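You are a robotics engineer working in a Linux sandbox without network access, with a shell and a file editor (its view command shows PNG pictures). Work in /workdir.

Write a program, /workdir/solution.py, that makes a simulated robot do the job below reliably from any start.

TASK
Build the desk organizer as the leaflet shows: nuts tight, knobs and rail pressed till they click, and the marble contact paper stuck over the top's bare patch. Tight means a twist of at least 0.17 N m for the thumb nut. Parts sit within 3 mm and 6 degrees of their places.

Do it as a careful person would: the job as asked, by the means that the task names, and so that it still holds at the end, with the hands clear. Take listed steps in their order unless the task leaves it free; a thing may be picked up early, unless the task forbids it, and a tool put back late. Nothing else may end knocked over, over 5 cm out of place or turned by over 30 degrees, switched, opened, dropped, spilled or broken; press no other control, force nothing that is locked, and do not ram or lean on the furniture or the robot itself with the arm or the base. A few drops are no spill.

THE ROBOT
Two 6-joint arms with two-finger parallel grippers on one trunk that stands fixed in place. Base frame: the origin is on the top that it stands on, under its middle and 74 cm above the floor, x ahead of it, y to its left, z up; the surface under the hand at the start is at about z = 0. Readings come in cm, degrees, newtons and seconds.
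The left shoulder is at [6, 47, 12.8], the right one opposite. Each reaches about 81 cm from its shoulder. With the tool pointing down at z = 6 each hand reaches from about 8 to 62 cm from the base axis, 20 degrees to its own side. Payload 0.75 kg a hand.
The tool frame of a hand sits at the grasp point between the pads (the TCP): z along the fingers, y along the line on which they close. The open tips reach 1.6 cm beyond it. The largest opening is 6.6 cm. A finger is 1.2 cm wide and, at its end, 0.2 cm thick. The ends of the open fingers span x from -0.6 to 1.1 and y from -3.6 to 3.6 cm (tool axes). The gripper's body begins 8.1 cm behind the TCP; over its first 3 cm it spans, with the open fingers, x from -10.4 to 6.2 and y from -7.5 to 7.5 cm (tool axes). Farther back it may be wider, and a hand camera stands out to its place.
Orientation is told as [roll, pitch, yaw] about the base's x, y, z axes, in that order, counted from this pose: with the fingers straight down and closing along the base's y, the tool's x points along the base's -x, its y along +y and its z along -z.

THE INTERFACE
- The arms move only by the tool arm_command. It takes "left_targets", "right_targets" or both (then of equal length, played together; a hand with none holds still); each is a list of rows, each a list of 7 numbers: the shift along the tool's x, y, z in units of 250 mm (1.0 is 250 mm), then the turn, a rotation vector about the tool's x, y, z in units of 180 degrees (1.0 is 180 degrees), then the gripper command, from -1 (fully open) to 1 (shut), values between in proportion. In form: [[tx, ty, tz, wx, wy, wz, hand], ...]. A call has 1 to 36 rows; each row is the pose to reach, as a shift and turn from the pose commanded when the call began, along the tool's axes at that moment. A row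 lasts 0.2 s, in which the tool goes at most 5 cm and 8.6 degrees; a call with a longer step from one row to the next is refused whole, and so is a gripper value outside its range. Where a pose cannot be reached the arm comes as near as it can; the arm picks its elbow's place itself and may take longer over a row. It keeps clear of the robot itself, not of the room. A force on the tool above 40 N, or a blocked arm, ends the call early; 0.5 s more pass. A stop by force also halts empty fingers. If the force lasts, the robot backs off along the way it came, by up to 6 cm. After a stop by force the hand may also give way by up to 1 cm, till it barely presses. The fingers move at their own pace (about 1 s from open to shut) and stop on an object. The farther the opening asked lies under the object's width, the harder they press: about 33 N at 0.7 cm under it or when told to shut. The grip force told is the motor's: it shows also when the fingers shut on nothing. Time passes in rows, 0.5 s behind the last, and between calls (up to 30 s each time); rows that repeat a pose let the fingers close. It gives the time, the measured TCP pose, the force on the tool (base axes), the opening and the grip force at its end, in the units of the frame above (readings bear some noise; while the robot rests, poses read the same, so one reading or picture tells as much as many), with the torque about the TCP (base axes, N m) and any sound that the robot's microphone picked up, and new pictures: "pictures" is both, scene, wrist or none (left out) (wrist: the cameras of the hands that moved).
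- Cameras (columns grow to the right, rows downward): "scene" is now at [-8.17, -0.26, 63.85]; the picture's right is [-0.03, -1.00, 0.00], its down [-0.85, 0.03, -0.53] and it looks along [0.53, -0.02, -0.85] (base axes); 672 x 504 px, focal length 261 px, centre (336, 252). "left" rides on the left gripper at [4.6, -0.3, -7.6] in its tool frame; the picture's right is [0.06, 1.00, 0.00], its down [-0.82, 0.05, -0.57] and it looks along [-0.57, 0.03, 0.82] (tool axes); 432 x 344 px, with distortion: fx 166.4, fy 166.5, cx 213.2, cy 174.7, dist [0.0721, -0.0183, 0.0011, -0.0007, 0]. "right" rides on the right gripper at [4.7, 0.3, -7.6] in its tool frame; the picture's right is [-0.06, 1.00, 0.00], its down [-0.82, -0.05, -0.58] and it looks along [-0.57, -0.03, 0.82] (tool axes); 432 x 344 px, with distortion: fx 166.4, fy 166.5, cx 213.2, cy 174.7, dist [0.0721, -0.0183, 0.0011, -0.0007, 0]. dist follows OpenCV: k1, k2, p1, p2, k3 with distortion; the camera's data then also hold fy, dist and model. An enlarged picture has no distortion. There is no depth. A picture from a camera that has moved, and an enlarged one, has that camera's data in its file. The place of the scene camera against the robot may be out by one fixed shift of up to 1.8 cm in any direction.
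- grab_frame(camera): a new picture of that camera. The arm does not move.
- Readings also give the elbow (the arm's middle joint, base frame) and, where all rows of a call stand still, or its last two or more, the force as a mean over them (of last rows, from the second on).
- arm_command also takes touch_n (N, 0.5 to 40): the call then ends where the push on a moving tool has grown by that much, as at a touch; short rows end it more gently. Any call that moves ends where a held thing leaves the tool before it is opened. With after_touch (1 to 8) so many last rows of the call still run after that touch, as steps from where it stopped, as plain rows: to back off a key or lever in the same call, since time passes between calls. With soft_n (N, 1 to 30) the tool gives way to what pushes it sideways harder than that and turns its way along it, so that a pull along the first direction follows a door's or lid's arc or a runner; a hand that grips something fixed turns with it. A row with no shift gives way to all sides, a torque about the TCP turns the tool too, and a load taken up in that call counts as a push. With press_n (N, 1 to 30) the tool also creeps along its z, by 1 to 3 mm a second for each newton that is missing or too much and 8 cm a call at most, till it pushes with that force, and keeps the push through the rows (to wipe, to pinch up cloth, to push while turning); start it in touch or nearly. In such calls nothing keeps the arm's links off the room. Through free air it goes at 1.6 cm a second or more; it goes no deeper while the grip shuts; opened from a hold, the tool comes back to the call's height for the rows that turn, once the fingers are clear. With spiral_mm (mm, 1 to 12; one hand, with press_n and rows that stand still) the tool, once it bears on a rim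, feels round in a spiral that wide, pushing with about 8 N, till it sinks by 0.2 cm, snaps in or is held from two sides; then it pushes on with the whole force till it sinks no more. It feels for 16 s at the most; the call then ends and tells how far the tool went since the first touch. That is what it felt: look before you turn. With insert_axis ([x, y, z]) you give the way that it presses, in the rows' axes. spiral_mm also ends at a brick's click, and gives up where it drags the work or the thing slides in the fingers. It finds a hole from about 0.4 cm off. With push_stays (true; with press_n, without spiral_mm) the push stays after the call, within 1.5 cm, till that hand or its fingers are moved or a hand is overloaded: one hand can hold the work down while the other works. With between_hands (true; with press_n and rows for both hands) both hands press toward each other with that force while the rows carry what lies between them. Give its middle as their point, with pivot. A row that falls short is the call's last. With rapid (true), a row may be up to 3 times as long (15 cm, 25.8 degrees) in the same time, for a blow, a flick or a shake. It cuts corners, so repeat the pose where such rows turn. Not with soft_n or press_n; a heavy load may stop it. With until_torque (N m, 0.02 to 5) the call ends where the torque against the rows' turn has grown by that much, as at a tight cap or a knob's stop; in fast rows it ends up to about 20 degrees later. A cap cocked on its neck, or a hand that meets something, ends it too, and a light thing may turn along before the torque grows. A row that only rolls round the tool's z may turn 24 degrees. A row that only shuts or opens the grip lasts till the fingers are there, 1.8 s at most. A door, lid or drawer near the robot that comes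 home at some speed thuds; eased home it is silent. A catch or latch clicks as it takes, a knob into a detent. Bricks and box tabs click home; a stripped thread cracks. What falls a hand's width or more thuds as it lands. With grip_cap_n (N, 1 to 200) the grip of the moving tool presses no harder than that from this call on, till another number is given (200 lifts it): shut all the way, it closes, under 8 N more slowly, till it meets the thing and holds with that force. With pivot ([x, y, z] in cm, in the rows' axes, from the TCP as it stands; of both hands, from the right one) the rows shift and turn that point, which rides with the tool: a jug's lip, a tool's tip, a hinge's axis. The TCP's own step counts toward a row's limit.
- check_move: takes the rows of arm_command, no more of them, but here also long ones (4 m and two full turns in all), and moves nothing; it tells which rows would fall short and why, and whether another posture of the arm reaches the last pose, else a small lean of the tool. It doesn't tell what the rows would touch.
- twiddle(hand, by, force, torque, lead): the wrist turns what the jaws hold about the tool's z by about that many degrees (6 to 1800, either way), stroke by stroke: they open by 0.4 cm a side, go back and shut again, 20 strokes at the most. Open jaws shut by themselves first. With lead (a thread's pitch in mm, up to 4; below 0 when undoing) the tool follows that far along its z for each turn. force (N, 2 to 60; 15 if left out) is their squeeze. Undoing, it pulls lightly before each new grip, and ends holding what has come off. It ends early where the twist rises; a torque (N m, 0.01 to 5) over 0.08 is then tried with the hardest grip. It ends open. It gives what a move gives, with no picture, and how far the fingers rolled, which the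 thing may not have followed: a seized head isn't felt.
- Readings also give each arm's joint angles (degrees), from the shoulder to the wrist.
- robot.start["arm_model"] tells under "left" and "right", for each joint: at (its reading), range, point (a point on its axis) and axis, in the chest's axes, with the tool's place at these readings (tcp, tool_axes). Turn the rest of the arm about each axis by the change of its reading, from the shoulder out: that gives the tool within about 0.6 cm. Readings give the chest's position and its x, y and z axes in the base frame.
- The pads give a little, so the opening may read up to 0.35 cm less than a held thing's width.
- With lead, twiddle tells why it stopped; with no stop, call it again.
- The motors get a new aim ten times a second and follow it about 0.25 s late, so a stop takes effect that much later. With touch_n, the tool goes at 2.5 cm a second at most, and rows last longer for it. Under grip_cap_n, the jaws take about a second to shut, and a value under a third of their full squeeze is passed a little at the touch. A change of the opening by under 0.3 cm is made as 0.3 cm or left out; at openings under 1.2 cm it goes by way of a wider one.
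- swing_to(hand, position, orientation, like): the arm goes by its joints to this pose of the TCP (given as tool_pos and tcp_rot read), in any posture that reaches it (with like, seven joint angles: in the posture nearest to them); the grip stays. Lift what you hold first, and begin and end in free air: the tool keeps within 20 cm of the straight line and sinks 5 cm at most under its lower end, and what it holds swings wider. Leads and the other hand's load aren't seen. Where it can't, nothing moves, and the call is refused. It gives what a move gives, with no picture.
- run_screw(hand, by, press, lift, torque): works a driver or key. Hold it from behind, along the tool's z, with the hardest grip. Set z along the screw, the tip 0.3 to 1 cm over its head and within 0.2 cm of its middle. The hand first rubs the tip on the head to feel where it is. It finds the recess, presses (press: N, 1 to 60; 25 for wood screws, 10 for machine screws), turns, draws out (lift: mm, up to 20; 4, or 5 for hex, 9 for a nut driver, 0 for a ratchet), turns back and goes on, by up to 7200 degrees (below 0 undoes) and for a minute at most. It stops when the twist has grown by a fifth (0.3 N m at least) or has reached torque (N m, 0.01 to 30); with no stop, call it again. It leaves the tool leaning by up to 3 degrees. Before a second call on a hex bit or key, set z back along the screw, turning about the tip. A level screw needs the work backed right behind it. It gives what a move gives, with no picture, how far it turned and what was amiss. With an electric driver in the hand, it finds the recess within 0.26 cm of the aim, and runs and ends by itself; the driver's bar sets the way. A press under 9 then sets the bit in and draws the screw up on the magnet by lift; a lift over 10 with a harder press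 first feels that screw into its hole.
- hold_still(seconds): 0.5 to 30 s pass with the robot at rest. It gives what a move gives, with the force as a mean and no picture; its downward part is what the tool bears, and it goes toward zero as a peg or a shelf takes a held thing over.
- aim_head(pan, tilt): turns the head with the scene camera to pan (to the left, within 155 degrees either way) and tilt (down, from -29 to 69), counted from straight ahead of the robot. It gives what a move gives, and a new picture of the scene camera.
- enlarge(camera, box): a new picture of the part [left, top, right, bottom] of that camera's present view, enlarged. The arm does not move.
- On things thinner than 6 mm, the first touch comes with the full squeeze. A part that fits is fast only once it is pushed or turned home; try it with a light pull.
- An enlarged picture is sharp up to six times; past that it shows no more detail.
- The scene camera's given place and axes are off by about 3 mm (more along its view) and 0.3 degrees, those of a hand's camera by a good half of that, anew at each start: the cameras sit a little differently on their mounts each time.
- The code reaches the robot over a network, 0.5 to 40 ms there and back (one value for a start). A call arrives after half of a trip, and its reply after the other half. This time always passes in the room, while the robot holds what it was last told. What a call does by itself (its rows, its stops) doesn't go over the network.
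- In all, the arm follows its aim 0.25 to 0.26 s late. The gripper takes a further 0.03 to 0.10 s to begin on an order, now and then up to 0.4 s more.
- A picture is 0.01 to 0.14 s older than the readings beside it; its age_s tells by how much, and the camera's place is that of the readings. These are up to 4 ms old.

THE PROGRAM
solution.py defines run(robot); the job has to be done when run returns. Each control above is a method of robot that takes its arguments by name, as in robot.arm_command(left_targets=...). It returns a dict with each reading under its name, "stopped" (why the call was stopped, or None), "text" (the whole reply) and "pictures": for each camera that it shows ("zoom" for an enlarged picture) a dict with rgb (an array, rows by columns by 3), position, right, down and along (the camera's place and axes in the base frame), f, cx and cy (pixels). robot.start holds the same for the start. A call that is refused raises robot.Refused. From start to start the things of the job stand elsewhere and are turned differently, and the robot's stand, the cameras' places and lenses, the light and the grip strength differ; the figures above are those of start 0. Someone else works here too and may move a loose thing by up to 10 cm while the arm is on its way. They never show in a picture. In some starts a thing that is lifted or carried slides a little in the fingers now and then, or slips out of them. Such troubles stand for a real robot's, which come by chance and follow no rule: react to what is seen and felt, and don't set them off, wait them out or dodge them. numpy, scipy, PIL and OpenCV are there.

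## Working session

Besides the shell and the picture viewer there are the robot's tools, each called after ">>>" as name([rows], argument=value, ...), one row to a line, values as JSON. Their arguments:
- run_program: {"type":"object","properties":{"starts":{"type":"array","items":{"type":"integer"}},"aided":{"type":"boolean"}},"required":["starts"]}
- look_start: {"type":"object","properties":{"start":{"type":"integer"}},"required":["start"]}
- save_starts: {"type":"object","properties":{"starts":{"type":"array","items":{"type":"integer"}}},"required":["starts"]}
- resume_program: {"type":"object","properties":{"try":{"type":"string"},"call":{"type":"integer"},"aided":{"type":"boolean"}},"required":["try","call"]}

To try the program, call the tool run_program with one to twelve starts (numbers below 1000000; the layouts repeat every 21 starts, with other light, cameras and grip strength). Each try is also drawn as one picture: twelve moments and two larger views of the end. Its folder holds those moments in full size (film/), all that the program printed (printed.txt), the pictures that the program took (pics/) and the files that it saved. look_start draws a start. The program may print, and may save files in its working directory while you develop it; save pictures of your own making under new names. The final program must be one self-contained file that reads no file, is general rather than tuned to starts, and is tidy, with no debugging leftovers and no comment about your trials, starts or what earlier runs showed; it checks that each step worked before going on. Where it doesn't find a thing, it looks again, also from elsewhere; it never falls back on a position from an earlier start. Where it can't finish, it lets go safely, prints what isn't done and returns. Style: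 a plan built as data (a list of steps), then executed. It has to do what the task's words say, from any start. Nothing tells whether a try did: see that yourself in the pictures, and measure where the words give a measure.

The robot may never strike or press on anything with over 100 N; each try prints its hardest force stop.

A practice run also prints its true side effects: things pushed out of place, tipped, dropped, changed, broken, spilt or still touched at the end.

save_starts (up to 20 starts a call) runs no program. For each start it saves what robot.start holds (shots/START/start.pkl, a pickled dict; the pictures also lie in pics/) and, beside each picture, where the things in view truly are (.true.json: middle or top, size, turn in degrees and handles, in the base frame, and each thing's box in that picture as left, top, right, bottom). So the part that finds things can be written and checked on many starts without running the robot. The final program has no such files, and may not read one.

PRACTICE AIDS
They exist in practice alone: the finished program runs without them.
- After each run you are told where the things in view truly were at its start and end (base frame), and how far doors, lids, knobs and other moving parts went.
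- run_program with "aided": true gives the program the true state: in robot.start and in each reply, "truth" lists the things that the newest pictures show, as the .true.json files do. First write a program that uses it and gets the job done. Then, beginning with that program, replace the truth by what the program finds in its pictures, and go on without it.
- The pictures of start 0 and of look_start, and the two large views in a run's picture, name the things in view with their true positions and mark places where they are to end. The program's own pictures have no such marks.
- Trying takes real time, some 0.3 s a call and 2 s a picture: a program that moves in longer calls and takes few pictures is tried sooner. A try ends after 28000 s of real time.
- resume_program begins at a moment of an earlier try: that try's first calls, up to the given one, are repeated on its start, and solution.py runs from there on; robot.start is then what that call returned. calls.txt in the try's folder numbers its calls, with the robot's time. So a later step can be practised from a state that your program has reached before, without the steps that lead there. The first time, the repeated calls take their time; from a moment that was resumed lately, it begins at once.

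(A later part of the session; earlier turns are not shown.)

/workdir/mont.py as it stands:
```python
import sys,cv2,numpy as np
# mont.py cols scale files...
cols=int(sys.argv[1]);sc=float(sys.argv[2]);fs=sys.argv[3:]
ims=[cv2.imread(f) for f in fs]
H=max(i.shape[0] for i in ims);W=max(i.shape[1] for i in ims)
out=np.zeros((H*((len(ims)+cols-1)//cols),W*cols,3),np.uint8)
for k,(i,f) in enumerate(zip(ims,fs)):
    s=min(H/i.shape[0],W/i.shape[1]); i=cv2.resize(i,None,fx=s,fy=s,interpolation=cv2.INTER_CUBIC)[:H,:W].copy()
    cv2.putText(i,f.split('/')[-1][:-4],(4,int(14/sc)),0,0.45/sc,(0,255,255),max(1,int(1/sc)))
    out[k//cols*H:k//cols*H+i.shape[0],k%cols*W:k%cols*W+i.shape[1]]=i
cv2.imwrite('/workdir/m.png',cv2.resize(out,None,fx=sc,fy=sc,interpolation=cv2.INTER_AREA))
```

```bash
cd /workdir; cat src/g_skills.py
```

```text
from f_plan import *


# ----------------------------------------------------------------------------
# Taking parts up, carrying them, and lining them up with their seats.
# ----------------------------------------------------------------------------

def approach(desk, stop, T, opening=None):
    """Travels to a pose in free air next to a stop; the hand returns there if anything goes wrong."""
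    desk.last_stop, path = stop, stop.arm.follow([T], stop.q)
    if path is None:
        raise OutOfReach(f"the {stop.arm.name} arm does not reach that far")
    desk.travel(stop.arm, path[-1], opening, rest=1)
    stop.arm.exit = [T]


def confirm(desk, part, arm):
    """Takes a close look at a part that the hand is about to grip."""
    views = [desk.look(part.corners(), eye, 1.5) for eye in (arm, None)]
    if not (desk.measure(views, {part: 1.0}) if desk.holder(part) else recognise(desk, views, part, 1.0)):
        if part is not desk.base and not desk.holder(part):
            desk.lose(part)
            hunt(desk, desk.look(part.corners(), arm, 4), [arm, None], [part.kind])
        raise Trouble(f"the {part.kind} is not where it was")
    if part.kind == "drawer":
        place, support = part.pose, part.support
        desk.put(part, place @ turn(EZ, 180))
        if desk.measure(views, {part: 0.5}, support + 0.03):
            raise Trouble("the drawer is the other way round")
        desk.put(part, place)


def pick(desk, part, stop):
    """Takes a part from where it rests, or from the other hand."""
    arm, hold, giver = stop.arm, stop.hold, desk.holder(part)
    if not giver:
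        desk.put(part, stop.place)
        desk.retire(arm.partner)
    approach(desk, stop, stop.tool @ shift(z=-8 if part is desk.base else -3.5), min(hold.opening + 1.5, OPEN))
    confirm(desk, part, arm)
    part.home = part.home or Site([part.pose])
    T = part.pose @ hold.tool
    arm.opening = hold.opening
    arm.move(T @ shift(z=-3), T, speed=6)
    arm.settle(T, PAD, tolerance(T[:3, 2], 0.08, 0.15, 0.7), 2)
    width = arm.grip(0.0)
    note('  gripped', part.kind, width, twist_of(inv(T) @ arm.tool))
    if abs(width - hold.width + 0.1) > 0.3:
        arm.grip(hold.opening)
        raise Trouble(f"the fingers missed the {part.kind}")
    part.grasp = twist(twist_of(inv(arm.tool) @ T) * [1, 0, 1, 0, 1, 0]) @ inv(hold.tool)
    if part is desk.base:
        part.grasp = turn_about(PAD, EX, -BASE_DROOP * hold.tool[1, 0]) @ part.grasp
    part.seat, part.leaning, arm.held, arm.hold, arm.exit = None, False, part, hold, [stop.way[-1] @ T]
    if giver:
        let_go(desk, giver, part)
    arm.move(*(move @ T for move in stop.way), speed=6)


def let_go(desk, arm, part):
    """Opens the fingers, wider where there is room, and draws them back."""
    roomy = [opening for opening in np.minimum(arm.hold.opening + np.array([0.7, 1.4]), OPEN)
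             if min(desk.clearances(arm, [arm.q], opening, but=[part]).values()) > 0.5]
    arm.held, arm.exit = None, []
    arm.grip(max(roomy, default=arm.hold.opening))
    arm.back_off(8 if part is desk.base else 3.5)


def set_down(desk, part, stop):
    arm = stop.arm
    approach(desk, stop, lifted(stop.tool, 7 if part is desk.base else 4))
    desk.measure([desk.look(part.corners(), eye, 1.5) for eye in (arm, None)], {part: 1.3})
    T = stop.place @ inv(part.grasp)
    if part.kind in PANELS:
        arm.settle(lifted(T, 2), apply(inv(T), stop.place[:3, 3] * [1, 1, 0]), tolerance(EZ, 0.06, 0.15, 0.5))
        arm.move(lifted(T, 1.2), speed=2)
    else:
        arm.settle(lifted(T, 2), PAD, tolerance(EZ, 0.5, 0.5, 2), 2)
    arm.settle(lifted(T, 0.3), PAD, tolerance(EZ, 0.2, 0.1, 0.7), 3)
    arm.nudge(PAD, [-0.45 * EZ], tolerance(EZ, 0.03, 0.1, 0.7))
    let_go(desk, arm, part)
    desk.put(part, stop.place)


def work_space(place):
    """The box round the base, at this pose, that is to stay free of loose parts."""
    return place @ shift(y=-6), np.array([17.0, 15.0, 30.0])


def present_hold(arm):
    """The hand's hold as it is after the part has slid in the fingers."""
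    return arm.hold if arm.held.kind == "paper" else replace(arm.hold, tool=inv(arm.held.grasp))


def park(desk, part, avoid, holds=None, turns=None):
    """Puts a part, held or not, on a free spot outside these boxes; a panel goes back into the rack if it can."""
    arm = desk.holder(part)
    takes = [] if arm else [take for take in all_stops(desk, part, take_site(part, holds), desk.arms, 4) if not take.blockers]
    spots = [part.home] * (part.kind in PANELS) + free_spots(desk, part, [part.pose[:3, 3]], 20, avoid, turns)
    for limit, spot, take in itertools.product((5, 25), spots, takes[:10] or [None]):
        down = (take or arm) and best_stop(desk, take.arm if take else arm, part, take.hold if take else present_hold(arm), spot, limit)
        if down and not down.blockers:
            note('park', part.kind, part.pose[:2, 3], down.place[:2, 3])
            if take:
                pick(desk, part, take)
            return set_down(desk, part, down)
    raise Trouble(f"the {part.kind} cannot be put out of the way")


def fetch(desk, kind, site):
    """Gets a loose part of this kind into a hold in which it can be left at the site. Gives the part and that stop."""
    avoid = [work_space(site.places[0] if kind == "base" else desk.base.pose)]
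    for arm in desk.arms:
        if arm.held:
            fits = arm.held.kind == kind and arm.hold in site.holds
            leave = fits and best_stop(desk, arm, arm.held, present_hold(arm), site, 7.0 if kind in SMALL else 99.0)
            if leave and not leave.blockers:
                return arm.held, leave
            park(desk, arm.held, avoid)
    if not desk.loose(kind):
        find(desk, kind)
    for _ in range(8):
        astray = [part for part in desk.loose(kind) if gap(part.pose, site.places[0])[0] < 4]
        legs = [(*best_leg(desk, part, site), part) for part in astray or desk.loose(kind)]
        cost, stops, direct, part = min(legs, key=lambda leg: leg[0], default=(0, [None], False, None))
        if stops[0] is None and part and part.toppled:
            turns = [turn(EZ, yaw) @ lifted(stance, 0.2) for stance in (FALLEN[kind][0], resting(kind, turn(EX, 105)))
                     for yaw in (-90, -60, -120)]
            park(desk, part, [(desk.base.pose, [21, 12, 30]), (part.pose, [3, 3, 3])], RIGHTING[kind], turns)
            desk.lose(part)
            find(desk, kind)
            continue
        if stops[0] is None:
            desk.parts = [part for part in desk.parts if part is desk.base or part not in desk.loose(kind)]
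            desk.lost ^= {kind}
            raise Trouble(f"no {kind} is in sight and within reach")
        take, *passing, leave = stops
        note('leg', kind, direct, take.arm.name, cost, take.hold.cost, *(stop.q for stop in stops), [p.kind for p in take.blockers + leave.blockers])
        if take.blockers or leave.blockers:
            park(desk, (take.blockers + leave.blockers)[0], avoid + take.shadow() + leave.shadow())
            continue
        pick(desk, part, take)
        if passing:
            approach(desk, passing[0], passing[0].tool)
            pick(desk, part, passing[1])
        if direct:
            return part, leave
        set_down(desk, part, leave)
    raise Trouble(f"the {kind} cannot be brought into a good hold")


def reach_for(desk, part, holds, way=(), arms=None, lead=np.eye(4)):
    """Brings an empty hand next to the easiest of these holds on a seated part, and gives that stop."""
    stops = all_stops(desk, part, Site([part.pose], list(way), holds, beside=bool(arms)), arms or desk.arms, 0.0)
    if not stops:
        raise Trouble(f"the {part.kind} is out of reach")
    stop = stops[0]
    note('reach', part.kind, stop.arm.name, stop.cost, stop.q, [p.kind for p in stop.blockers])
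    if not arms:
        for blocker in stop.blockers:
            park(desk, blocker, [work_space(desk.base.pose), *stop.shadow()])
        desk.retire(stop.arm.partner)
    approach(desk, stop, lead @ stop.tool @ shift(z=-3), stop.hold.opening)
    return stop


def press(arm, point, way, forces):
    """Pushes harder and harder till a snap has been heard, and eases off. Tells whether it has."""
    for force in forces:
        if "snap" not in arm.heard:
            reply = arm.push(point, force * way)
            note('  press', force, arm.tool[:3, 3], reply[arm.name + '_contact_force'], arm.heard)
    arm.push(point, 0 * way)
    return "snap" in arm.heard


class Fitting:
    """A part that is fetched and held before its seat on a host. Offsets count in the seat's axes."""

    def __init__(self, desk, kind, host, seat):
        site = seat_site(kind, host.pose @ seat)
        self.part, self.stop = fetch(desk, kind, site)
        self.desk, self.host, self.arm, self.seat = desk, host, self.stop.arm, seat @ self.stop.spin
        self.helper, self.eyes, self.planned, self.arm.heard = self.arm.partner, [self.arm, None], self.place, ""
        desk.retire(self.helper)
        approach(desk, self.stop, site.way[-1] @ self.stop.tool)

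    @property
    def place(self):
        return self.host.pose @ self.seat

    def tool(self, offset=np.eye(4)):
        return self.place @ offset @ inv(self.part.grasp)

    def offset(self, point=(0, 0, 0)):
        return apply(inv(self.place) @ self.part.pose, point) - point

    def watch(self, points, side):
        """Lets the other hand look on as well, if it can."""
        self.focus = apply(self.place, points)
        if self.desk.watch(self.helper, self.focus, side, beside=self.stop.path[:3]):
            self.eyes[1] = self.helper

    def look(self, doubt=0.3, border=3.5, least=FOUND):
        views = [self.desk.look(self.focus, eye, border) for eye in self.eyes]
        for doubt, least in ((doubt, least), (1.0, FOUND), (2.5, FOUND), (doubt, 0.45 if self.part.kind == "knob" else 1)):
            hosts = {self.host: 0.5 * doubt} if self.host.kind == "drawer" else {}
            if self.desk.measure(views, {self.desk.base: 0.5 * doubt, **hosts, self.part: doubt}, least):
                return note('  seen', twist_of(inv(self.place) @ self.part.pose))
        raise Trouble(f"the {self.part.kind} or its seat is not to be seen")

    def line_up(self, offset, across, angle=0.6, point=(0, 0, 0)):
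        T = self.tool(offset)
        if gap(T, self.arm.tool)[0] > 0.35:
            self.arm.move(T, speed=5)
        self.arm.settle(T, apply(self.part.grasp, point), tolerance(self.place[:3, 2], across, 0.1, angle))
        if across < 0.05:
            self.arm.settle(T, apply(self.part.grasp, point), tolerance(self.place[:3, 2], 2 * across, 0.2, 4 * angle), 3)
        note('  lined', twist_of(inv(self.place @ offset) @ self.part.pose))

    def aim(self, height, angle=0.6, border=3.5, doubts=(1.3, 0.3)):
        """Lines the part up by eye, that high over its seat."""
        for doubt in doubts:
            self.look(doubt, border)
            self.line_up(shift(z=height), 0.035, angle)

    def hover(self, height, **options):
        self.arm.exit.insert(0, self.tool(shift(z=height + 0.8)))
        self.arm.move(self.arm.exit[0], rest=1)
        self.watch(self.part.corners(shift(z=height)), self.place[:3, 0] if self.part.kind == "rail" else self.arm.tool[:3, 1])
        self.aim(height, **options)

    def circle(self, radius, wiggle=0.0):
        """Leads the part once round the axis of its seat, bearing on lightly and turning it to and fro by wiggle degrees."""
        axes, home = self.place[:3, :3], -self.offset() * [1, 1, 0] - 0.1 * EZ
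        ring = [np.append(axes @ (home + radius * np.array([np.cos(a), np.sin(a), 0])), wiggle * np.sin(2 * a) * axes[:, 2])
                for a in np.radians(np.arange(0, 361, 45))]
        self.arm.nudge(self.part.grasp[:3, 3], ring + [axes @ home], tolerance(axes[:, 2], 0.03, 0.1, 0.3 if wiggle else 2.0))

    def feel_in(self, rim, depth, wiggle=0.0, radii=(0.2, 0.3, 0.4, 0.5)):
        """Lowers the part along its z onto the rim of its hole and circles there till it has sunk by depth."""
        axis = self.place[:3, 2]
        self.arm.nudge(self.part.grasp[:3, 3], [axis * (rim - 0.5 - self.offset()[2])], tolerance(axis, 0.03, 0.1, 0.3 if wiggle else 2.0))
        for radius in radii:
            note('  feel', self.offset())
            if self.offset()[2] > rim - depth:
                self.circle(radius, wiggle)
        if self.offset()[2] > rim - depth:
            raise Missed(f"the {self.part.kind} did not find its way in")

    def peck(self, depth):
        """Dabs the part at the face before it in a widening spiral, and ends where it went in."""
        arm, axes, heights = self.arm, self.place[:3, :3], []
        down, *asides = (arm.surest_step(np.append(axes @ change, [0] * 3), self.part.grasp[:3, 3], tolerance(axes[:, 2], 0.03, 0.1, 2.0))
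                         for change in [-depth * EZ, *(0.075 * np.sqrt(k) * turn(EZ, 137.5 * k)[:3, 0] for k in range(45))])
        spots = arm.goal + np.array(asides)
        for before, spot in itertools.pairwise([spots[0], *spots]):
            arm.play([before, spot, spot + down], 2.5, exact=True)
            heights.append(self.offset()[2])
            note('  peck', self.offset())
            if np.ptp(heights) > 0.25:
                break
        if heights[-1] > min(heights):
            arm.play([spot, spots[np.argmin(heights)], spots[np.argmin(heights)] + down], 2.5, exact=True)

    def release(self, offset=np.eye(4)):
        """Notes that the part now rests on the organizer, this far from its seat."""
        self.arm.held = None
        self.part.seat = inv(self.desk.base.pose) @ self.place @ offset
        self.desk.set_base(self.desk.base.pose)

    def let_go(self, offset=np.eye(4)):
        self.release(offset)
        let_go(self.desk, self.arm, self.part)
```

```bash
cd /workdir; grep -n "^def \|^class \|^[A-Z_]* =" src/h_steps.py | head -80; sh notes.sh 1 2 062_start122 | cut -c1-200 | head -90
```

```text
8:TIGHT = 0.17
9:ROLL_FRICTION = 0.13
12:def survey(desk, _kind, _seat):
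29:def best_base_pose(desk):
84:def set_out_base(desk, kind, _seat):
96:def fit_wall(desk, kind, seat):
146:def stroke(desk, top, way, speed):
158:def fit_top(desk, kind, seat):
181:def seat_top(desk, kind, seat):
192:def regrip(arm, middle, angle):
203:def wind(arm, strokes):
224:def start_nut(desk, kind, seat):
234:def tighten_nuts(desk, kind, _seat):
260:def lay_paper(desk, kind, seat):
292:def smooth_paper(desk, _kind, _seat):
298:def fit_rail(desk, kind, seat):
313:def click_rail(desk, kind, seat):
333:def fit_drawer(desk, kind, seat):
355:def shut_drawer(desk, kind, seat):
371:def fit_knob(desk, kind, seat):
402:def overhang(desk, back, seat):
419:def straighten_back(desk, kind, seat):
434:def fit_cup(desk, kind, seat):
446:class Step:
462:SIDES = (("left", -1), ("right", 1))
463:BAYS = [(side, shift(MIDDLE + 4 * k, -0.2, DECK + 2.35) @ turn(EX, 90)) for side, k in SIDES]
464:WALLS = [*(Step(f"the {side} upright", "upright", flat_pose(MIDDLE + 8 * k, -0.4, -90 if k < 0 else 90, 3.8), fit_wall)
467:PLAN = [
484:def misfit(part, step):
490:def inspect(desk, step, proud):
529:def perform(desk, step):
542:def withdraw(desk):
557:def attempt(desk, step):
576:def empty_hands(desk):
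585:def run(robot):
598:def SNAP(*_):
602:TRUTH = FAILED = SNAP
603:FORCE = True
== 062_start122
#### 1 set out the base call 68 t 145.6 real 564 cpu 92
 keeper rack .95 [.05 .23]
 keeper stand .96 [.02 .41]
trial [21.2 .1] 102.45 [164.31]
trial [30. 1.] -90.0 [41.59]
trial [30. -2.] -90.0 [41.68]
trial [30. 4.] -90.0 [20.75]
trial [27. 1.] -90.0 [23.66]
leg base True left .36 .0 [71.9 21.62 98.17 -1.87 59.48 86.56] [65.65 46.01 55.2 -1.88 78.08 -112.09] []
 gripped base .54 [.03 .03 .24 -.04 -.35 .05]
 desk.travel(stop.arm, path[-1], opening, rest=1)
 arm.play(path, np.interp(rooms, [1.5, 4.5], [8, 24]), rest)
 raise (OutOfReach if "short" in reply["stopped"] else Trouble)(f"the {self.name} arm was stopped: {reply['stopped']}")
d_arm.Trouble: the left arm was stopped: stopped in row 19 (left hand): the held thing left the tool; the commanded pose is now the measured one
 TRUE base [. . 4.2] yaw 0 tilt 0 [.0, 8.4]
 keeper rack .95 [.1 .25]
 keeper stand .96 [.02 .42]
leg base True left 1.01 .0 [72.36 -11.28 76.96 -6.18 79.11 -161.02] [65.09 46.7 53.9 -1.88 78.69 67.35] []
 gripped base .0 [.06 -.04 .14 .09 -.01 -.03]
 set_down(desk, *fetch(desk, kind, base.home))
 pick(desk, part, take)
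d_arm.Trouble: the fingers missed the base
 TRUE base [. . 4.2] yaw 0 tilt 0 [.0, 8.4]
 keeper rack .96 [.11 .24]
 keeper stand .96 [.02 .43]
leg base True left 3.25 .0 [68.55 -10.84 75.83 -3.94 79.61 15.38] [65.65 46.01 55.2 -1.88 78.08 -112.09] []
 gripped base .0 [.02 .04 .2 -.22 .28 -.01]
 set_down(desk, *fetch(desk, kind, base.home))
 pick(desk, part, take)
d_arm.Trouble: the fingers missed the base
 TRUE base [. . 4.2] yaw 0 tilt 0 [.0, 8.4]
 keeper rack .95 [.1 .24]
 keeper stand .97 [.02 .44]
leg base True left 4.61 .0 [66.97 -12.15 77.83 -2.8 78.87 -166.44] [65.09 46.7 53.9 -1.88 78.69 67.35] []
 gripped base .0 [.03 -.01 .24 -. -.33 .06]
 set_down(desk, *fetch(desk, kind, base.home))
 pick(desk, part, take)
d_arm.Trouble: the fingers missed the base
 TRUE base [. . 4.2] yaw 0 tilt 0 [.0, 8.4]
 keeper rack .95 [.08 .23]
 keeper stand .96 [.02 .44]
leg base True left 6.25 .0 [66.8 -9.67 74.63 -2.95 79.6 13.78] [65.65 46.01 55.2 -1.88 78.08 -112.09] []
 gripped base .0 [.01 -.04 .35 -.07 .54 .06]
 set_down(desk, *fetch(desk, kind, base.home))
 pick(desk, part, take)
d_arm.Trouble: the fingers missed the base
 TRUE base [. . 4.2] yaw 0 tilt 0 [.0, 8.4]
 keeper rack .95 [.1 .24]
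 keeper stand .97 [.02 .44]
leg base True left 7.32 .0 [67.82 -12.69 78.37 -4.06 78.94 -164.42] [65.09 46.7 53.9 -1.88 78.69 67.35] []
 gripped base .0 [.02 -.16 -.03 .4 -.41 .11]
 set_down(desk, *fetch(desk, kind, base.home))
 pick(desk, part, take)
d_arm.Trouble: the fingers missed the base
 TRUE base [. . 4.2] yaw 0 tilt 0 [.0, 8.4]
 keeper rack .95 [.08 .23]
 keeper stand .97 [.02 .41]
leg base True left 9.24 .0 [65.25 -9.69 74.64 -1.57 79.6 11.58] [65.65 46.01 55.2 -1.88 78.08 -112.09] []
 gripped base .0 [.08 -.03 .33 -.03 .59 -.19]
 set_down(desk, *fetch(desk, kind, base.home))
 pick(desk, part, take)
d_arm.Trouble: the fingers missed the base
 TRUE base [. . 4.2] yaw 0 tilt 0 [.0, 8.4]
 TRUE base [26.6 7.3 4.2] yaw 34 tilt 0 [.0, 8.4]
```

```bash
cd /workdir; sed -n 8,95p src/h_steps.py; sed -n 333,603p src/h_steps.py
```

```text
TIGHT = 0.17
ROLL_FRICTION = 0.13


def survey(desk, _kind, _seat):
    """Finds the things on the desk, and calibrates the cameras and the arms on the base."""
    for arm in desk.arms:
        arm.swing(Arm.REST)
    desk.scene = desk.robot.aim_head(pan=0, tilt=55)["pictures"]["scene"]
    desk.parts = [desk.base]
    view = desk.overview()
    find_base(desk, view)
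    desk.calibrate([])
    view.pose = desk.scene_pose()
    hunt(desk, view, [None], THINGS)
    desk.fixtures += [(pose(bag.pose[:3, 3]) @ place, half) for bag in desk.of_kind("bag") for place, half in SURROUNDINGS]
    desk.calibrate(desk.arms)
    if not desk.measure([desk.look(desk.base.corners())], {desk.base: 0.2}, 0.75):
        raise Trouble("the base has moved")


def best_base_pose(desk):
    """Where the base had best stand so that the arms can bring every part to it."""
    model = copy.copy(desk)
    model.base, roof = Part("base", desk.base.pose), Part("top", np.eye(4), TOP_SEAT)
    model.parts = furniture = desk.of_kind(*FURNITURE, "rail")
    places, halves = zip(*model.blocks(*desk.of_kind("rail")), *desk.fixtures)
    jobs = [(step, part, all_stops(model, part, take_site(part), desk.arms, 9.0))
            for step in PLAN if step.bring in (fit_wall, fit_top, lay_paper, fit_rail) for part in desk.of_kind(step.kind)[:1]]

    def off_centre(T):
        return norm([(T[0, 3] - 30) / 10, (T[1, 3] - 1) / 16]) + 4 * ramp(T[0, 3], 22, 17)

    def trouble(T):
        room = distances(desk.base.corners(T), places, halves).min()
        return 4 + off_centre(T) + abs(yaw_of(T) + 90) / 20 + ramp(room, 2.5, 0) ** 2 + 999 * (room < 0.7)

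    def seat_cost(step, T):
        model.set_base(T)
        arms = [desk.left if step.seat[0, 3] < MIDDLE else desk.right] if step.kind == "nut" else desk.arms
        stops = all_stops(model, Part(step.kind, lifted(T, 99)), seat_site(step.kind, T @ step.seat), arms, 0.0)
        return stops[0].cost / 2 if stops else 25

    def job_costs(T):
        model.parts = [*furniture, model.base, roof]
        for step in PLAN:
            if step.bring in (start_nut, fit_drawer, fit_knob):
                yield seat_cost(step, T)
        for step, part, takes in jobs:
            model.parts = [*furniture, model.base] + [roof] * (step.kind not in PANELS)
            # The base creeps while the walls go in, and there is little room to spare for the top and the drawers.
            creeps = [flat_pose(k, 1.2, -2.5 * k) for k in (-1, 1)] if step.kind == "top" else spins(1)
            cost = max(direct_leg(model, part, takes, seat_site(step.kind, T @ creep @ step.seat))[0] for creep in creeps)
            yield min(cost, 9 if step.kind == "rail" else 25)
        for step, k in itertools.product(PLAN, (-1, 1)):
            if step.kind == "drawer":
                yield seat_cost(step, T @ flat_pose(k, 0, 1.5 * k)) / 3

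    poses = itertools.starmap(flat_pose, itertools.product(range(17, 35), range(-14, 11), range(-105, -14, 15)))
    options = [(off_centre(desk.base.pose) + 20 * (abs(wrap(yaw_of(desk.base.pose) + 70)) > 45), desk.base.pose),
               *sorted(((trouble(T), T) for T in poses), key=lambda option: option[0])]
    best = (300, desk.base.pose)
    for tries in range(200):
        if best[0] < max(min(16 + tries, 33), options[0][0]):
            break
        cost, T = options[0]
        for cost in itertools.accumulate(job_costs(T), initial=cost):
            if cost > best[0]:
                break
        else:
            best = (cost, T)
        note('trial', T[:2, 3], yaw_of(T), np.array([cost]))
        options = [(cost, other) for cost, other in options if norm((other - T)[:2, 3]) > 2.5 or other[:2, 0] @ T[:2, 0] < 0.99]
    return best[1]


def set_out_base(desk, kind, _seat):
    base = desk.base
    base.home = base.home or seat_site(kind, best_base_pose(desk))
    for _ in range(3):
        if np.less(gap(base.pose, base.home.places[0]), (0.9, 2.0)).all():
            return
        set_down(desk, *fetch(desk, kind, base.home))
        desk.clear_view()
        if not desk.measure([desk.look(base.corners(), border=2)], {base: 1.5}):
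            raise Trouble("the base is not where it was put")


def fit_drawer(desk, kind, seat):
    """Steers one back corner into the bay, then the other, and slides the drawer in as far as the fingers allow."""
    job = Fitting(desk, kind, desk.base, seat)
    arm, corner = job.arm, np.array([3.5, 0, -4.85])
    arm.move(job.tool(shift(0, 0.5, 11.2)), rest=1)
    job.watch(job.part.corners(shift(z=8)), EZ)
    job.look(0.8)

    def steered(x, z, yaw):
        return shift(x, 0.3, z) @ turn_about(corner, EY, yaw)

    job.line_up(steered(-0.45, 10.1, 5), 0.06, point=corner)
    job.look()
    entry = [steered(-0.45, 9.3, 5)] * 2 + [steered(0.4, 9.3, 5)] * 2 + [steered(0.3, 8.0, 3)]
    for way in (entry, [steered(0.05, 7.3, 0), inv(job.planned) @ job.stop.place]):
        arm.move(*(job.tool(move) for move in way), speed=3)
        job.look(0.6)
        if job.offset(corner)[2] > way[-1][2, 3] + 0.65:
            raise Trouble("the drawer caught on its bay")
    job.let_go(shift(z=job.offset()[2]))


def shut_drawer(desk, kind, seat):
    """Pushes with the fingertips: upright while the drawer is far out, then slanting to get under the top's edge."""
    drawer, outward = desk.seated(kind, seat), -desk.base.pose[:3, 1]
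    for height, leans, short in ((0.2, (60, 70), 2.2), (-1.3, (40, 50, 60), -0.45)):
        out = (inv(seat) @ drawer.seat)[2, 3]
        if short > 0 and out < short + 1:
            continue
        way = [pose((max(short, 0) - out) * outward), pose(outward)]
        stop = reach_for(desk, drawer, touches([0, height, 4.85], -EZ, leans), way, lead=pose(outward))
        desk.measure([desk.look(desk.base.corners(), eye) for eye in (stop.arm, None)], {desk.base: 0.5})
        T = desk.base.pose @ seat @ shift(z=short) @ stop.hold.tool
        stop.arm.move(pose(outward) @ drawer.pose @ stop.hold.tool, T, T, pose(outward) @ T, speed=4)
        stop.arm.back_off(3)
        desk.put(drawer, desk.base.pose @ seat @ shift(z=max(short + 0.3, 0)))


def fit_knob(desk, kind, seat):
    """Presses a knob into a drawer while the other hand holds the organizer down."""
    drawer, top = desk.seated("drawer", seat), desk.of_kind("top")[0]
    job = Fitting(desk, kind, drawer, shift(z=4.85 - PEG))
    job.eyes = [job.arm, job.helper, None]
    job.hover(PEG + 0.5, angle=1.0)
    stop = reach_for(desk, top, touches([seat[0, 3] - MIDDLE, 0.5, 0.4], -EZ, (0, 15, 30)), arms=[job.helper])
    job.helper.move(lifted(stop.tool, -0.1), speed=3)
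    job.helper.push(TIP, -26 * EZ)
    for tries, forces in enumerate(((6, 10, 13, 15), (8, 13, 17), (8, 13, 17, 20))):
        job.aim(PEG + 0.2, 1.0, doubts=(1.0, 0.3) if tries else (0.25, 0.15))
        if tries:
            job.peck(0.85)
        else:
            with contextlib.suppress(Missed):
                job.feel_in(PEG, 0.2, radii=(0.2, 0.3))
        peg, inward = job.part.grasp[:3, 3], -job.place[:3, 2]
        if not press(job.arm, peg, inward, (3, 6, 8, 10, 12)):
            job.look()
            job.circle(0.25)
        if press(job.arm, peg, inward, forces):
            # One more push takes the drawer right home, and sets the back panel straight.
            for force in (10, 17, 17, 0):
                job.arm.push(peg, force * inward)
            job.part.fast = True
            job.let_go()
            return job.helper.move(*job.helper.exit)
        job.arm.move(job.tool(shift(z=PEG + 0.6)), speed=2, rest=1)
    raise Trouble("the knob did not click")


def overhang(desk, back, seat):
    """How far the upper edge of the back panel stands out, as a hand's camera sees it from the side; or None."""
    least, out, place = 0.7, None, desk.base.pose @ seat
    for arm, x in zip(desk.arms, (-8.45, 8.45)):
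        end = apply(place, [[x, 0, z] for z in range(-2, 3)])
        if out is None and desk.watch(arm, end, place[:3, 0], (15, 25, 40)):
            views = [desk.look(end, arm, 7)]
            for tilt in (0, 3.5, 7):
                desk.put(back, desk.base.pose @ seat @ turn_about(-2.8 * EZ, EX, -tilt))
                if desk.measure(views, {desk.base: 0.6, back: 0.15}, least):
                    least, out = back.support, apply(inv(seat) @ back.seat, 2.8 * EZ)[1]
            desk.retire(arm)
    note('  overhang', out, least)
    desk.put(back, desk.base.pose @ seat)
    return out


def straighten_back(desk, kind, seat):
    """The drawers bear on the back panel while the knobs go in. If it has tipped out, the fingertips tip it back."""
    back, outward = desk.seated(kind, seat), pose(0.8 * desk.base.pose[:3, 1])
    holds = [hold for x in (-7.5, 7.5) for hold in touches([x, 0.2, -0.3], -EY, (45, 53, 60, 66))]
    for depth in (0.1, 0.2, 0.3):
        if (overhang(desk, back, seat) or 0) < 0.3 and not (FORCE and depth == 0.1):
            return
        stop = reach_for(desk, back, holds, [outward], lead=outward)
        desk.measure([desk.look(desk.base.corners(), eye) for eye in (stop.arm, None)], {desk.base: 0.5})
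        T = back.pose @ shift(y=-depth) @ stop.hold.tool
        stop.arm.move(outward @ T, T, T, outward @ T, *stop.arm.exit, speed=3)
        desk.clear_view()
    raise Trouble("the back panel leans outwards")


def fit_cup(desk, kind, seat):
    job = Fitting(desk, kind, desk.base, seat)
    job.hover(DECK - seat[2, 3] + 0.2)
    job.feel_in(DECK - seat[2, 3], 0.25)
    job.let_go()


# ----------------------------------------------------------------------------
# The plan, and its execution.
# ----------------------------------------------------------------------------

@dataclass
class Step:
    """bring takes a part of this kind to its seat on the base, and finish does the rest.
    The part is then expected to have sagged like this, and may be so many cm proud."""
    name: str
    kind: str = None
    seat: np.ndarray = None
    bring: object = None
    finish: object = None
    sag: np.ndarray = field(default_factory=shift)
    proud: float = 0.3

    def part(self, desk):
        """The part that has been brought to this step's seat, or None."""
        return None if self.seat is None else desk.seated(self.kind, self.seat)


SIDES = (("left", -1), ("right", 1))
BAYS = [(side, shift(MIDDLE + 4 * k, -0.2, DECK + 2.35) @ turn(EX, 90)) for side, k in SIDES]
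WALLS = [*(Step(f"the {side} upright", "upright", flat_pose(MIDDLE + 8 * k, -0.4, -90 if k < 0 else 90, 3.8), fit_wall)
           for side, k in (("left", -1), ("middle", 0), ("right", 1))),
         Step("the back panel", "back", shift(MIDDLE, 4.9, 3.8), fit_wall, sag=turn_about(-2.8 * EZ, EX, 3))]
PLAN = [
    Step("look over the desk", finish=survey),
    Step("set out the base", "base", finish=set_out_base),
    *(replace(wall, name=f"{verb} {wall.name}") for verb in ("fit", "check") for wall in WALLS),
    Step("lay the top on", "top", TOP_SEAT, fit_top, seat_top),
    *(Step(f"start the {side} nut", "nut", shift(MIDDLE + k * STUD_X, 0, ROOF), start_nut, proud=1.2) for side, k in SIDES),
    Step("tighten the nuts", "nut", finish=tighten_nuts),
    Step("stick the paper over the patch", "paper", shift(MIDDLE, PATCH_Y, ROOF), lay_paper, smooth_paper),
    Step("press the rail in", "rail", shift(MIDDLE, RAIL_Y, ROOF - PEG), fit_rail, click_rail),
    *(Step(f"slide the {side} drawer in", "drawer", bay, fit_drawer, shut_drawer) for side, bay in BAYS),
    *(Step(f"press the {side} knob in", "knob", bay @ shift(z=4.85 - PEG), fit_knob) for side, bay in BAYS),
    Step("straighten the back panel", "back", WALLS[-1].seat, finish=straighten_back),
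    Step("set the tall cup in", "tall cup", shift(12.5, 2.9, 1.0), fit_cup),
    Step("set the short cup in", "short cup", shift(12.5, -2.9, 1.0), fit_cup),
]


def misfit(part, step):
    """How far a part is beside its seat and proud of it, and how much it is tilted."""
    off = inv(step.seat @ step.sag) @ part.seat
    return norm(off[:2, 3]), off[2, 3], angle_between(off[:3, 2], EZ)


def inspect(desk, step, proud):
    """Raises Trouble unless the step's part is seen in its seat. One that has missed it counts as loose again."""
    desk.clear_view()
    part = step.part(desk)
    believed, limits = part.seat, (0.3 if part.kind == "paper" else 0.45, proud, 3 + 10 * proud)
    views = [desk.look(part.corners(), border=6)]
    fine = desk.measure(views, {desk.base: 0.6, part: 0.5}) and np.less(misfit(part, step), limits).all()
    note('  sits', part.kind, np.array(misfit(part, step)), part.support)
    desk.put(part, desk.base.pose @ believed)
    if fine:
        return
    check_base(desk)
    views = [desk.look(part.corners(), border=6)]
    for arm in desk.nearest_arms(part.corners()):
        if desk.watch(arm, part.corners(), desk.base.pose[:3, 0 if part.kind == "upright" else 1]):
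            views.append(desk.look(part.corners(), arm, 6))
            desk.retire(arm)
            break
    least, found = FOUND, None
    for out, doubt in ((0, 0.5), (0.6, 0.5), (0, 1.5), (2.5, 1.5), (5, 1.5)):
        desk.put(part, desk.base.pose @ believed @ shift(z=out))
        if least < 0.97 and desk.measure(views, {desk.base: 0.6, part: doubt}, least):
            least, found = part.support + 0.03, part.seat
    desk.put(part, desk.base.pose @ (believed if found is None else found))
    if found is not None:
        beside, above, tilt = misfit(part, step)
        note('  sits2', part.kind, np.array(misfit(part, step)), least - 0.03)
        if np.less((beside, above, tilt), limits).all():
            return
        if not part.fast and (beside > 0.6 or not step.finish):
            part.seat = None
        raise Trouble(f"the {part.kind} sits {10 * np.hypot(beside, above):.0f} mm and {tilt:.0f} degrees off its place")
    if not part.fast:
        desk.lose(part)
        find(desk, part.kind)
        desk.parts += [part] * (missing(desk, part.kind) > 0)
    raise Trouble(f"the {part.kind} is not to be seen in its place")


def perform(desk, step):
    if step.kind:
        check_desk(desk)
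    if step.bring and not step.part(desk):
        step.bring(desk, step.kind, step.seat)
    if step.bring and step.finish and not step.part(desk).fast:
        inspect(desk, step, 8.0)
    if step.finish:
        step.finish(desk, step.kind, step.seat)
    if step.bring:
        inspect(desk, step, step.proud)


def withdraw(desk):
    """Takes both hands out of the work, with whatever they still hold; one that holds the organizer down goes last."""
    for arm in sorted(desk.arms, key=lambda arm: not arm.held):
        with contextlib.suppress(Trouble, desk.robot.Refused):
            if arm.held and arm.grip(0.0) < arm.hold.width / 2 - 0.1:
                desk.lose(arm.held)
                arm.held = None
            if not arm.held and arm.opening == 0 and arm.width > 0.2:
                arm.grip(min(arm.width + 1.2, OPEN))
            if arm.exit:
                arm.move(*arm.exit, speed=4)
    with contextlib.suppress(Trouble, desk.robot.Refused):
        desk.clear_view()


def attempt(desk, step):
    """Tries a step a few times, in other postures where there are any. Gives what was wrong in the end, or None."""
    for arm in desk.arms:
        arm.shunned = []
    for tries in itertools.count(1):
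        desk.last_stop = None
        try:
            return perform(desk, step)
        except (Trouble, ValueError, desk.robot.Refused) as flaw:
            FAILED(desk, step, flaw)
            part = step.part(desk)
            if tries >= (2 if part and (part.fast or not step.bring) else 7):
                return flaw
            if desk.last_stop:
                desk.last_stop.arm.shunned += [desk.last_stop.q] * (5 if isinstance(flaw, OutOfReach) else 1)
        finally:
            withdraw(desk)


def empty_hands(desk):
    """Puts down whatever the hands still hold."""
    for arm in desk.arms:
        if arm.held:
            with contextlib.suppress(Trouble, desk.robot.Refused):
                park(desk, arm.held, [])
            withdraw(desk)


def run(robot):
    desk = Desk(robot)
    for k, step in enumerate(PLAN):
        flaw = attempt(desk, step)
        if flaw:
            print(f"Not done: {step.name} ({flaw}).")
        if flaw and not step.part(desk):
            empty_hands(desk)
            for later in PLAN[k + 1:]:
                print(f"Not done: {later.name}.")
            return


def SNAP(*_):
    pass


TRUTH = FAILED = SNAP
FORCE = True
```

```bash
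cd /workdir; ls runs/062_start122 runs/062_start122/snap runs/062_start122/fits | head -90 | tr '\n' ' '; sed -n 70,92p runs/062_start122/log.txt | cut -c1-220
```

```text
runs/062_start122: calls.txt end.pkl film film.png fits log.txt notes.txt pics printed.txt rec s0.pkl s1.pkl snap solution.py  runs/062_start122/fits: 001.jpg 002.jpg 003.jpg 004.jpg 005.jpg 006.jpg 007.jpg 008.jpg 009.jpg 010.jpg 011.jpg 012.jpg 013.jpg 014.jpg 015.jpg 016.jpg 017.jpg 018.jpg 019.jpg 020.jpg 021.jpg 022.jpg 023.jpg 024.jpg 025.jpg 026.jpg 027.jpg 028.jpg 029.jpg 030.jpg 031.jpg 032.jpg 033.jpg 034.jpg 035.jpg 036.jpg 037.jpg 038.jpg 039.jpg 040.jpg 041.jpg 042.jpg 043.jpg 044.jpg 045.jpg 046.jpg 047.jpg 048.jpg 049.jpg 050.jpg 051.jpg 052.jpg 053.jpg 055.jpg 056.jpg 057.jpg 058.jpg 059.jpg 060.jpg 061.jpg 062.jpg 063.jpg 064.jpg 065.jpg 066.jpg 067.jpg 068.jpg 069.jpg 070.jpg 071.jpg 072.jpg 073.jpg 074.jpg 70 t145.6 enlarge {'camera': 'scene', 'box': [121, 198, 302, 333]}  
71 t145.6 enlarge {'camera': 'scene', 'box': [375, 191, 496, 282]}  
72 t145.6 enlarge {'camera': 'scene', 'box': [402, 261, 567, 385]}  
73 t145.6 enlarge {'camera': 'scene', 'box': [370, 170, 523, 284]}  
74 t145.6 enlarge {'camera': 'scene', 'box': [279, 200, 375, 272]}  
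75 t181.5 arm_command {'left_targets': 16}  left joints allow a turn about the tool's z of: [260.0, -80.0]
76 t181.5 enlarge {'camera': 'left', 'box': [0, 0, 338, 269]}  
77 t181.5 enlarge {'camera': 'scene', 'box': [273, 256, 409, 358]}  
78 t184.4 arm_command {'left_targets': 10}  left joints allow a turn about the tool's z of: [260.0, -80.0]
79 t185.3 arm_command {'left_targets': 2}  left joints allow a turn about the tool's z of: [260.0, -80.0]
80 t186.7 arm_command {'left_targets': 2}  left joints allow a turn about the tool's z of: [260.0, -80.0]
81 t188.8 arm_command {'left_targets': 8}  left joints allow a turn about the tool's z of: [260.0, -90.0]
82 t194.7 arm_command {'left_targets': 36} stopped in row 19 (left hand): the held thing left the tool; the commanded pose is now the measured one left joints allow a turn about the tool's z of: [190.0, -160.0] | heard: 
83 t194.7 enlarge {'camera': 'scene', 'box': [120, 97, 579, 441]}  
84 t194.7 grab_frame {'camera': 'scene'}  taken
85 t195.8 arm_command {'left_targets': 2}  left joints allow a turn about the tool's z of: [190.0, -160.0]
86 t196.5 swing_to {'hand': 'left', 'position': [20.4, 9.8, 40.5], 'orientation': [-9.7, -36.6, -50.7], 'like': [69.9, -9.5, 0.0, 75.2, -1.9, 78.0, 15.7]}  
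87 t200.8 arm_command {'left_targets': 17}  left joints allow a turn about the tool's z of: [170.0, -170.0]
88 t200.8 enlarge {'camera': 'scene', 'box': [166, 133, 508, 390]}  
89 t200.8 enlarge {'camera': 'scene', 'box': [121, 198, 302, 333]}  
90 t200.8 enlarge {'camera': 'scene', 'box': [375, 191, 496, 282]}  
91 t200.8 enlarge {'camera': 'scene', 'box': [402, 261, 567, 385]}  
92 t200.8 enlarge {'camera': 'scene', 'box': [370, 170, 523, 284]}  
```

```bash
cd /workdir; sed -n 93,104p runs/062_start122/log.txt | cut -c1-160; ls runs/062_start122/snap; ls runs/062_start122/fits | tail -3; grep -n "def find_base" -A62 src/e_survey.py
```

```text
93 t200.8 enlarge {'camera': 'scene', 'box': [279, 200, 375, 272]}  
94 t210.1 arm_command {'left_targets': 36}  left joints allow a turn about the tool's z of: [10.0, -330.0]
95 t210.1 enlarge {'camera': 'left', 'box': [95, 0, 432, 268]}  
96 t210.1 enlarge {'camera': 'scene', 'box': [168, 140, 491, 382]}  
97 t217.2 arm_command {'left_targets': 8}  left joints allow a turn about the tool's z of: [10.0, -330.0]
98 t218.5 arm_command {'left_targets': 2}  left joints allow a turn about the tool's z of: [10.0, -330.0]
99 t219.9 arm_command {'left_targets': 2}  left joints allow a turn about the tool's z of: [10.0, -330.0]
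100 t219.9 enlarge {'camera': 'scene', 'box': [113, 97, 564, 435]}  
101 t219.9 grab_frame {'camera': 'scene'}  taken
102 t222.9 arm_command {'left_targets': 12}  left joints allow a turn about the tool's z of: [10.0, -330.0]
103 t230.9 arm_command {'left_targets': 36}  left joints allow a turn about the tool's z of: [170.0, -170.0]
104 t230.9 enlarge {'camera': 'scene', 'box': [159, 132, 493, 382]}  
054_fail.pkl
054_fail.png
117_fail.pkl
117_fail.png
180_fail.pkl
180_fail.png
243_fail.pkl
243_fail.png
306_fail.pkl
306_fail.png
372_fail.pkl
372_fail.png
435_fail.pkl
435_fail.png
432.jpg
433.jpg
434.jpg
166:def find_base(desk, view):
167-    """Finds the base anew, with all that is on it."""
168-    rest, before = copy.copy(desk), desk.base.pose
169-    rest.parts = desk.loose(*THINGS)
170-    best = (FOUND, None)
171-    for (_, _, guess), spin in itertools.product(guesses(rest, view, edge_maps(view), "base", np.eye(4))[:5], spins(2)):
172-        desk.set_base(guess.pose @ spin)
173-        if best[0] < 0.9 and desk.measure([desk.look(desk.base.corners(), border=2.5)], {desk.base: 1.5}, best[0]):
174-            best = (desk.base.support, desk.base.pose)
175-    desk.set_base(before if best[1] is None else best[1])
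176-    if best[1] is None:
177-        raise Trouble("the base is not in sight")
178-
179-
180-def find(desk, kind):
181-    """Looks for missing parts of a kind with the scene camera, and then with the hands behind what is in its way."""
182-    desk.clear_view()
183-    hunt(desk, desk.overview(), [None], [kind])
184-    spots = np.array(list(itertools.product(range(-2, 67, 2), range(-60, 50, 2), [1.0])))
185-    screens = [desk.blocks(*desk.loose(*THINGS), margin=1)]
186-    screens += [part.shape.blocks(part.pose, 1) for part in desk.loose("stand", "drawer", "tall cup", "top", "rack", "block")]
187-    for screen in screens:
188-        hidden = spots[behind_boxes(spots, desk.scene_pose()[:3, 3], screen)]
189-        for arm in desk.nearest_arms(hidden) if len(hidden) else ():
190-            if missing(desk, kind) and not arm.held and desk.watch(arm, hidden, EZ, (50, 65, 85)):
191-                hunt(desk, desk.look(hidden, arm, 3), [arm], [kind])
192-                desk.retire(arm)
193-                break
194-
195-
196-def check_base(desk):
197-    if not desk.measure([desk.look(desk.base.corners(), border=2.5)], {desk.base: 1.0}, 0.72) and not desk.holder(desk.base):
198-        find_base(desk, desk.overview())
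199-
200-
201-def check_keeper(desk, keeper):
202-    """Follows the rack or the peeling stand, with what it still holds, if it has been pushed."""
203-    homes = [keeper.pose @ home for kind, _, home in HOMES if kind == keeper.kind]
204-    kept = [part for part in desk.loose(*PANELS, "paper") if min(gap(part.pose, home)[0] for home in homes) < 1.5]
205-    shape, rest, before = Shape(), copy.copy(desk), keeper.pose
206-    for box, half in [(inv(before) @ part.pose @ part.shape.boxes[0][0], part.shape.boxes[0][1]) for part in (keeper, *kept)]:
207-        shape.join(Shape(0.5).box(np.zeros(3), 2 * half), box).boxes.append((box, half))
208-    rest.parts = [part for part in desk.parts if part not in (keeper, *kept)]
209-    views = [desk.look(keeper.corners(), border=8)] if kept else []
210-    best = Part("group", before)
211-    for doubt in (0.5, 2.0, 4.0, 8.0) if kept else ():
212-        group = Part("group", before)
213-        group.shape = shape
214-        if best.support < 0.95 and rest.measure(views, {group: doubt}, max(best.support + 0.02 + 0.01 * doubt, FOUND)):
215-            best = group
216-    note('  keeper', keeper.kind, best.support, np.array(gap(best.pose, before)))
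217-    if np.greater(gap(best.pose, before), (0.5, 2)).any():
218-        for part in (keeper, *kept):
219-            desk.put(part, best.pose @ inv(before) @ part.pose)
220-
221-
222-def check_desk(desk):
223-    """Makes sure that the base and the loose parts are where they were, and looks for those that are not."""
224-    check_base(desk)
225-    for keeper in desk.of_kind("rack", "stand"):
226-        check_keeper(desk, keeper)
227-    quarters, gone = {}, {kind for kind in desk.lost if missing(desk, kind)}
228-    for part in desk.loose(*SMALL):
```

```bash
cd /workdir; python3 mont.py 2 0.9 runs/062_start122/snap/054_fail.png runs/062_start122/snap/117_fail.png runs/062_start122/fits/116.jpg runs/062_start122/fits/115.jpg; ls runs/062_start122/rec | sed -n 1,400p | tr '\n' ' ' | cut -c1-900
```

```text
001.pkl 002.pkl 003.pkl 004.pkl 005.pkl 006.pkl 007.pkl 008.pkl 009.pkl 010.pkl 011.pkl 012.pkl 013.pkl 014.pkl 015.pkl 016.pkl 017.pkl 018.pkl 019.pkl 020.pkl 021.pkl 022.pkl 023.pkl 024.pkl 025.pkl 026.pkl 027.pkl 028.pkl 029.pkl 030.pkl 031.pkl 032.pkl 033.pkl 034.pkl 035.pkl 036.pkl 037.pkl 038.pkl 039.pkl 040.pkl 041.pkl 042.pkl 043.pkl 044.pkl 045.pkl 046.pkl 047.pkl 048.pkl 049.pkl 050.pkl 051.pkl 052.pkl 055.pkl 056.pkl 057.pkl 058.pkl 059.pkl 060.pkl 061.pkl 062.pkl 063.pkl 064.pkl 065.pkl 066.pkl 067.pkl 069.pkl 071.pkl 073.pkl 075.pkl 077.pkl 079.pkl 081.pkl 083.pkl 085.pkl 087.pkl 089.pkl 091.pkl 093.pkl 095.pkl 097.pkl 099.pkl 101.pkl 103.pkl 105.pkl 107.pkl 109.pkl 111.pkl 113.pkl 115.pkl 118.pkl 119.pkl 120.pkl 121.pkl 122.pkl 123.pkl 124.pkl 125.pkl 126.pkl 127.pkl 128.pkl 129.pkl 130.pkl 132.pkl 134.pkl 136.pkl 138.pkl 140.pkl 142.pkl 144.pkl 146.pkl 148.pkl 150.pkl 152.
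```

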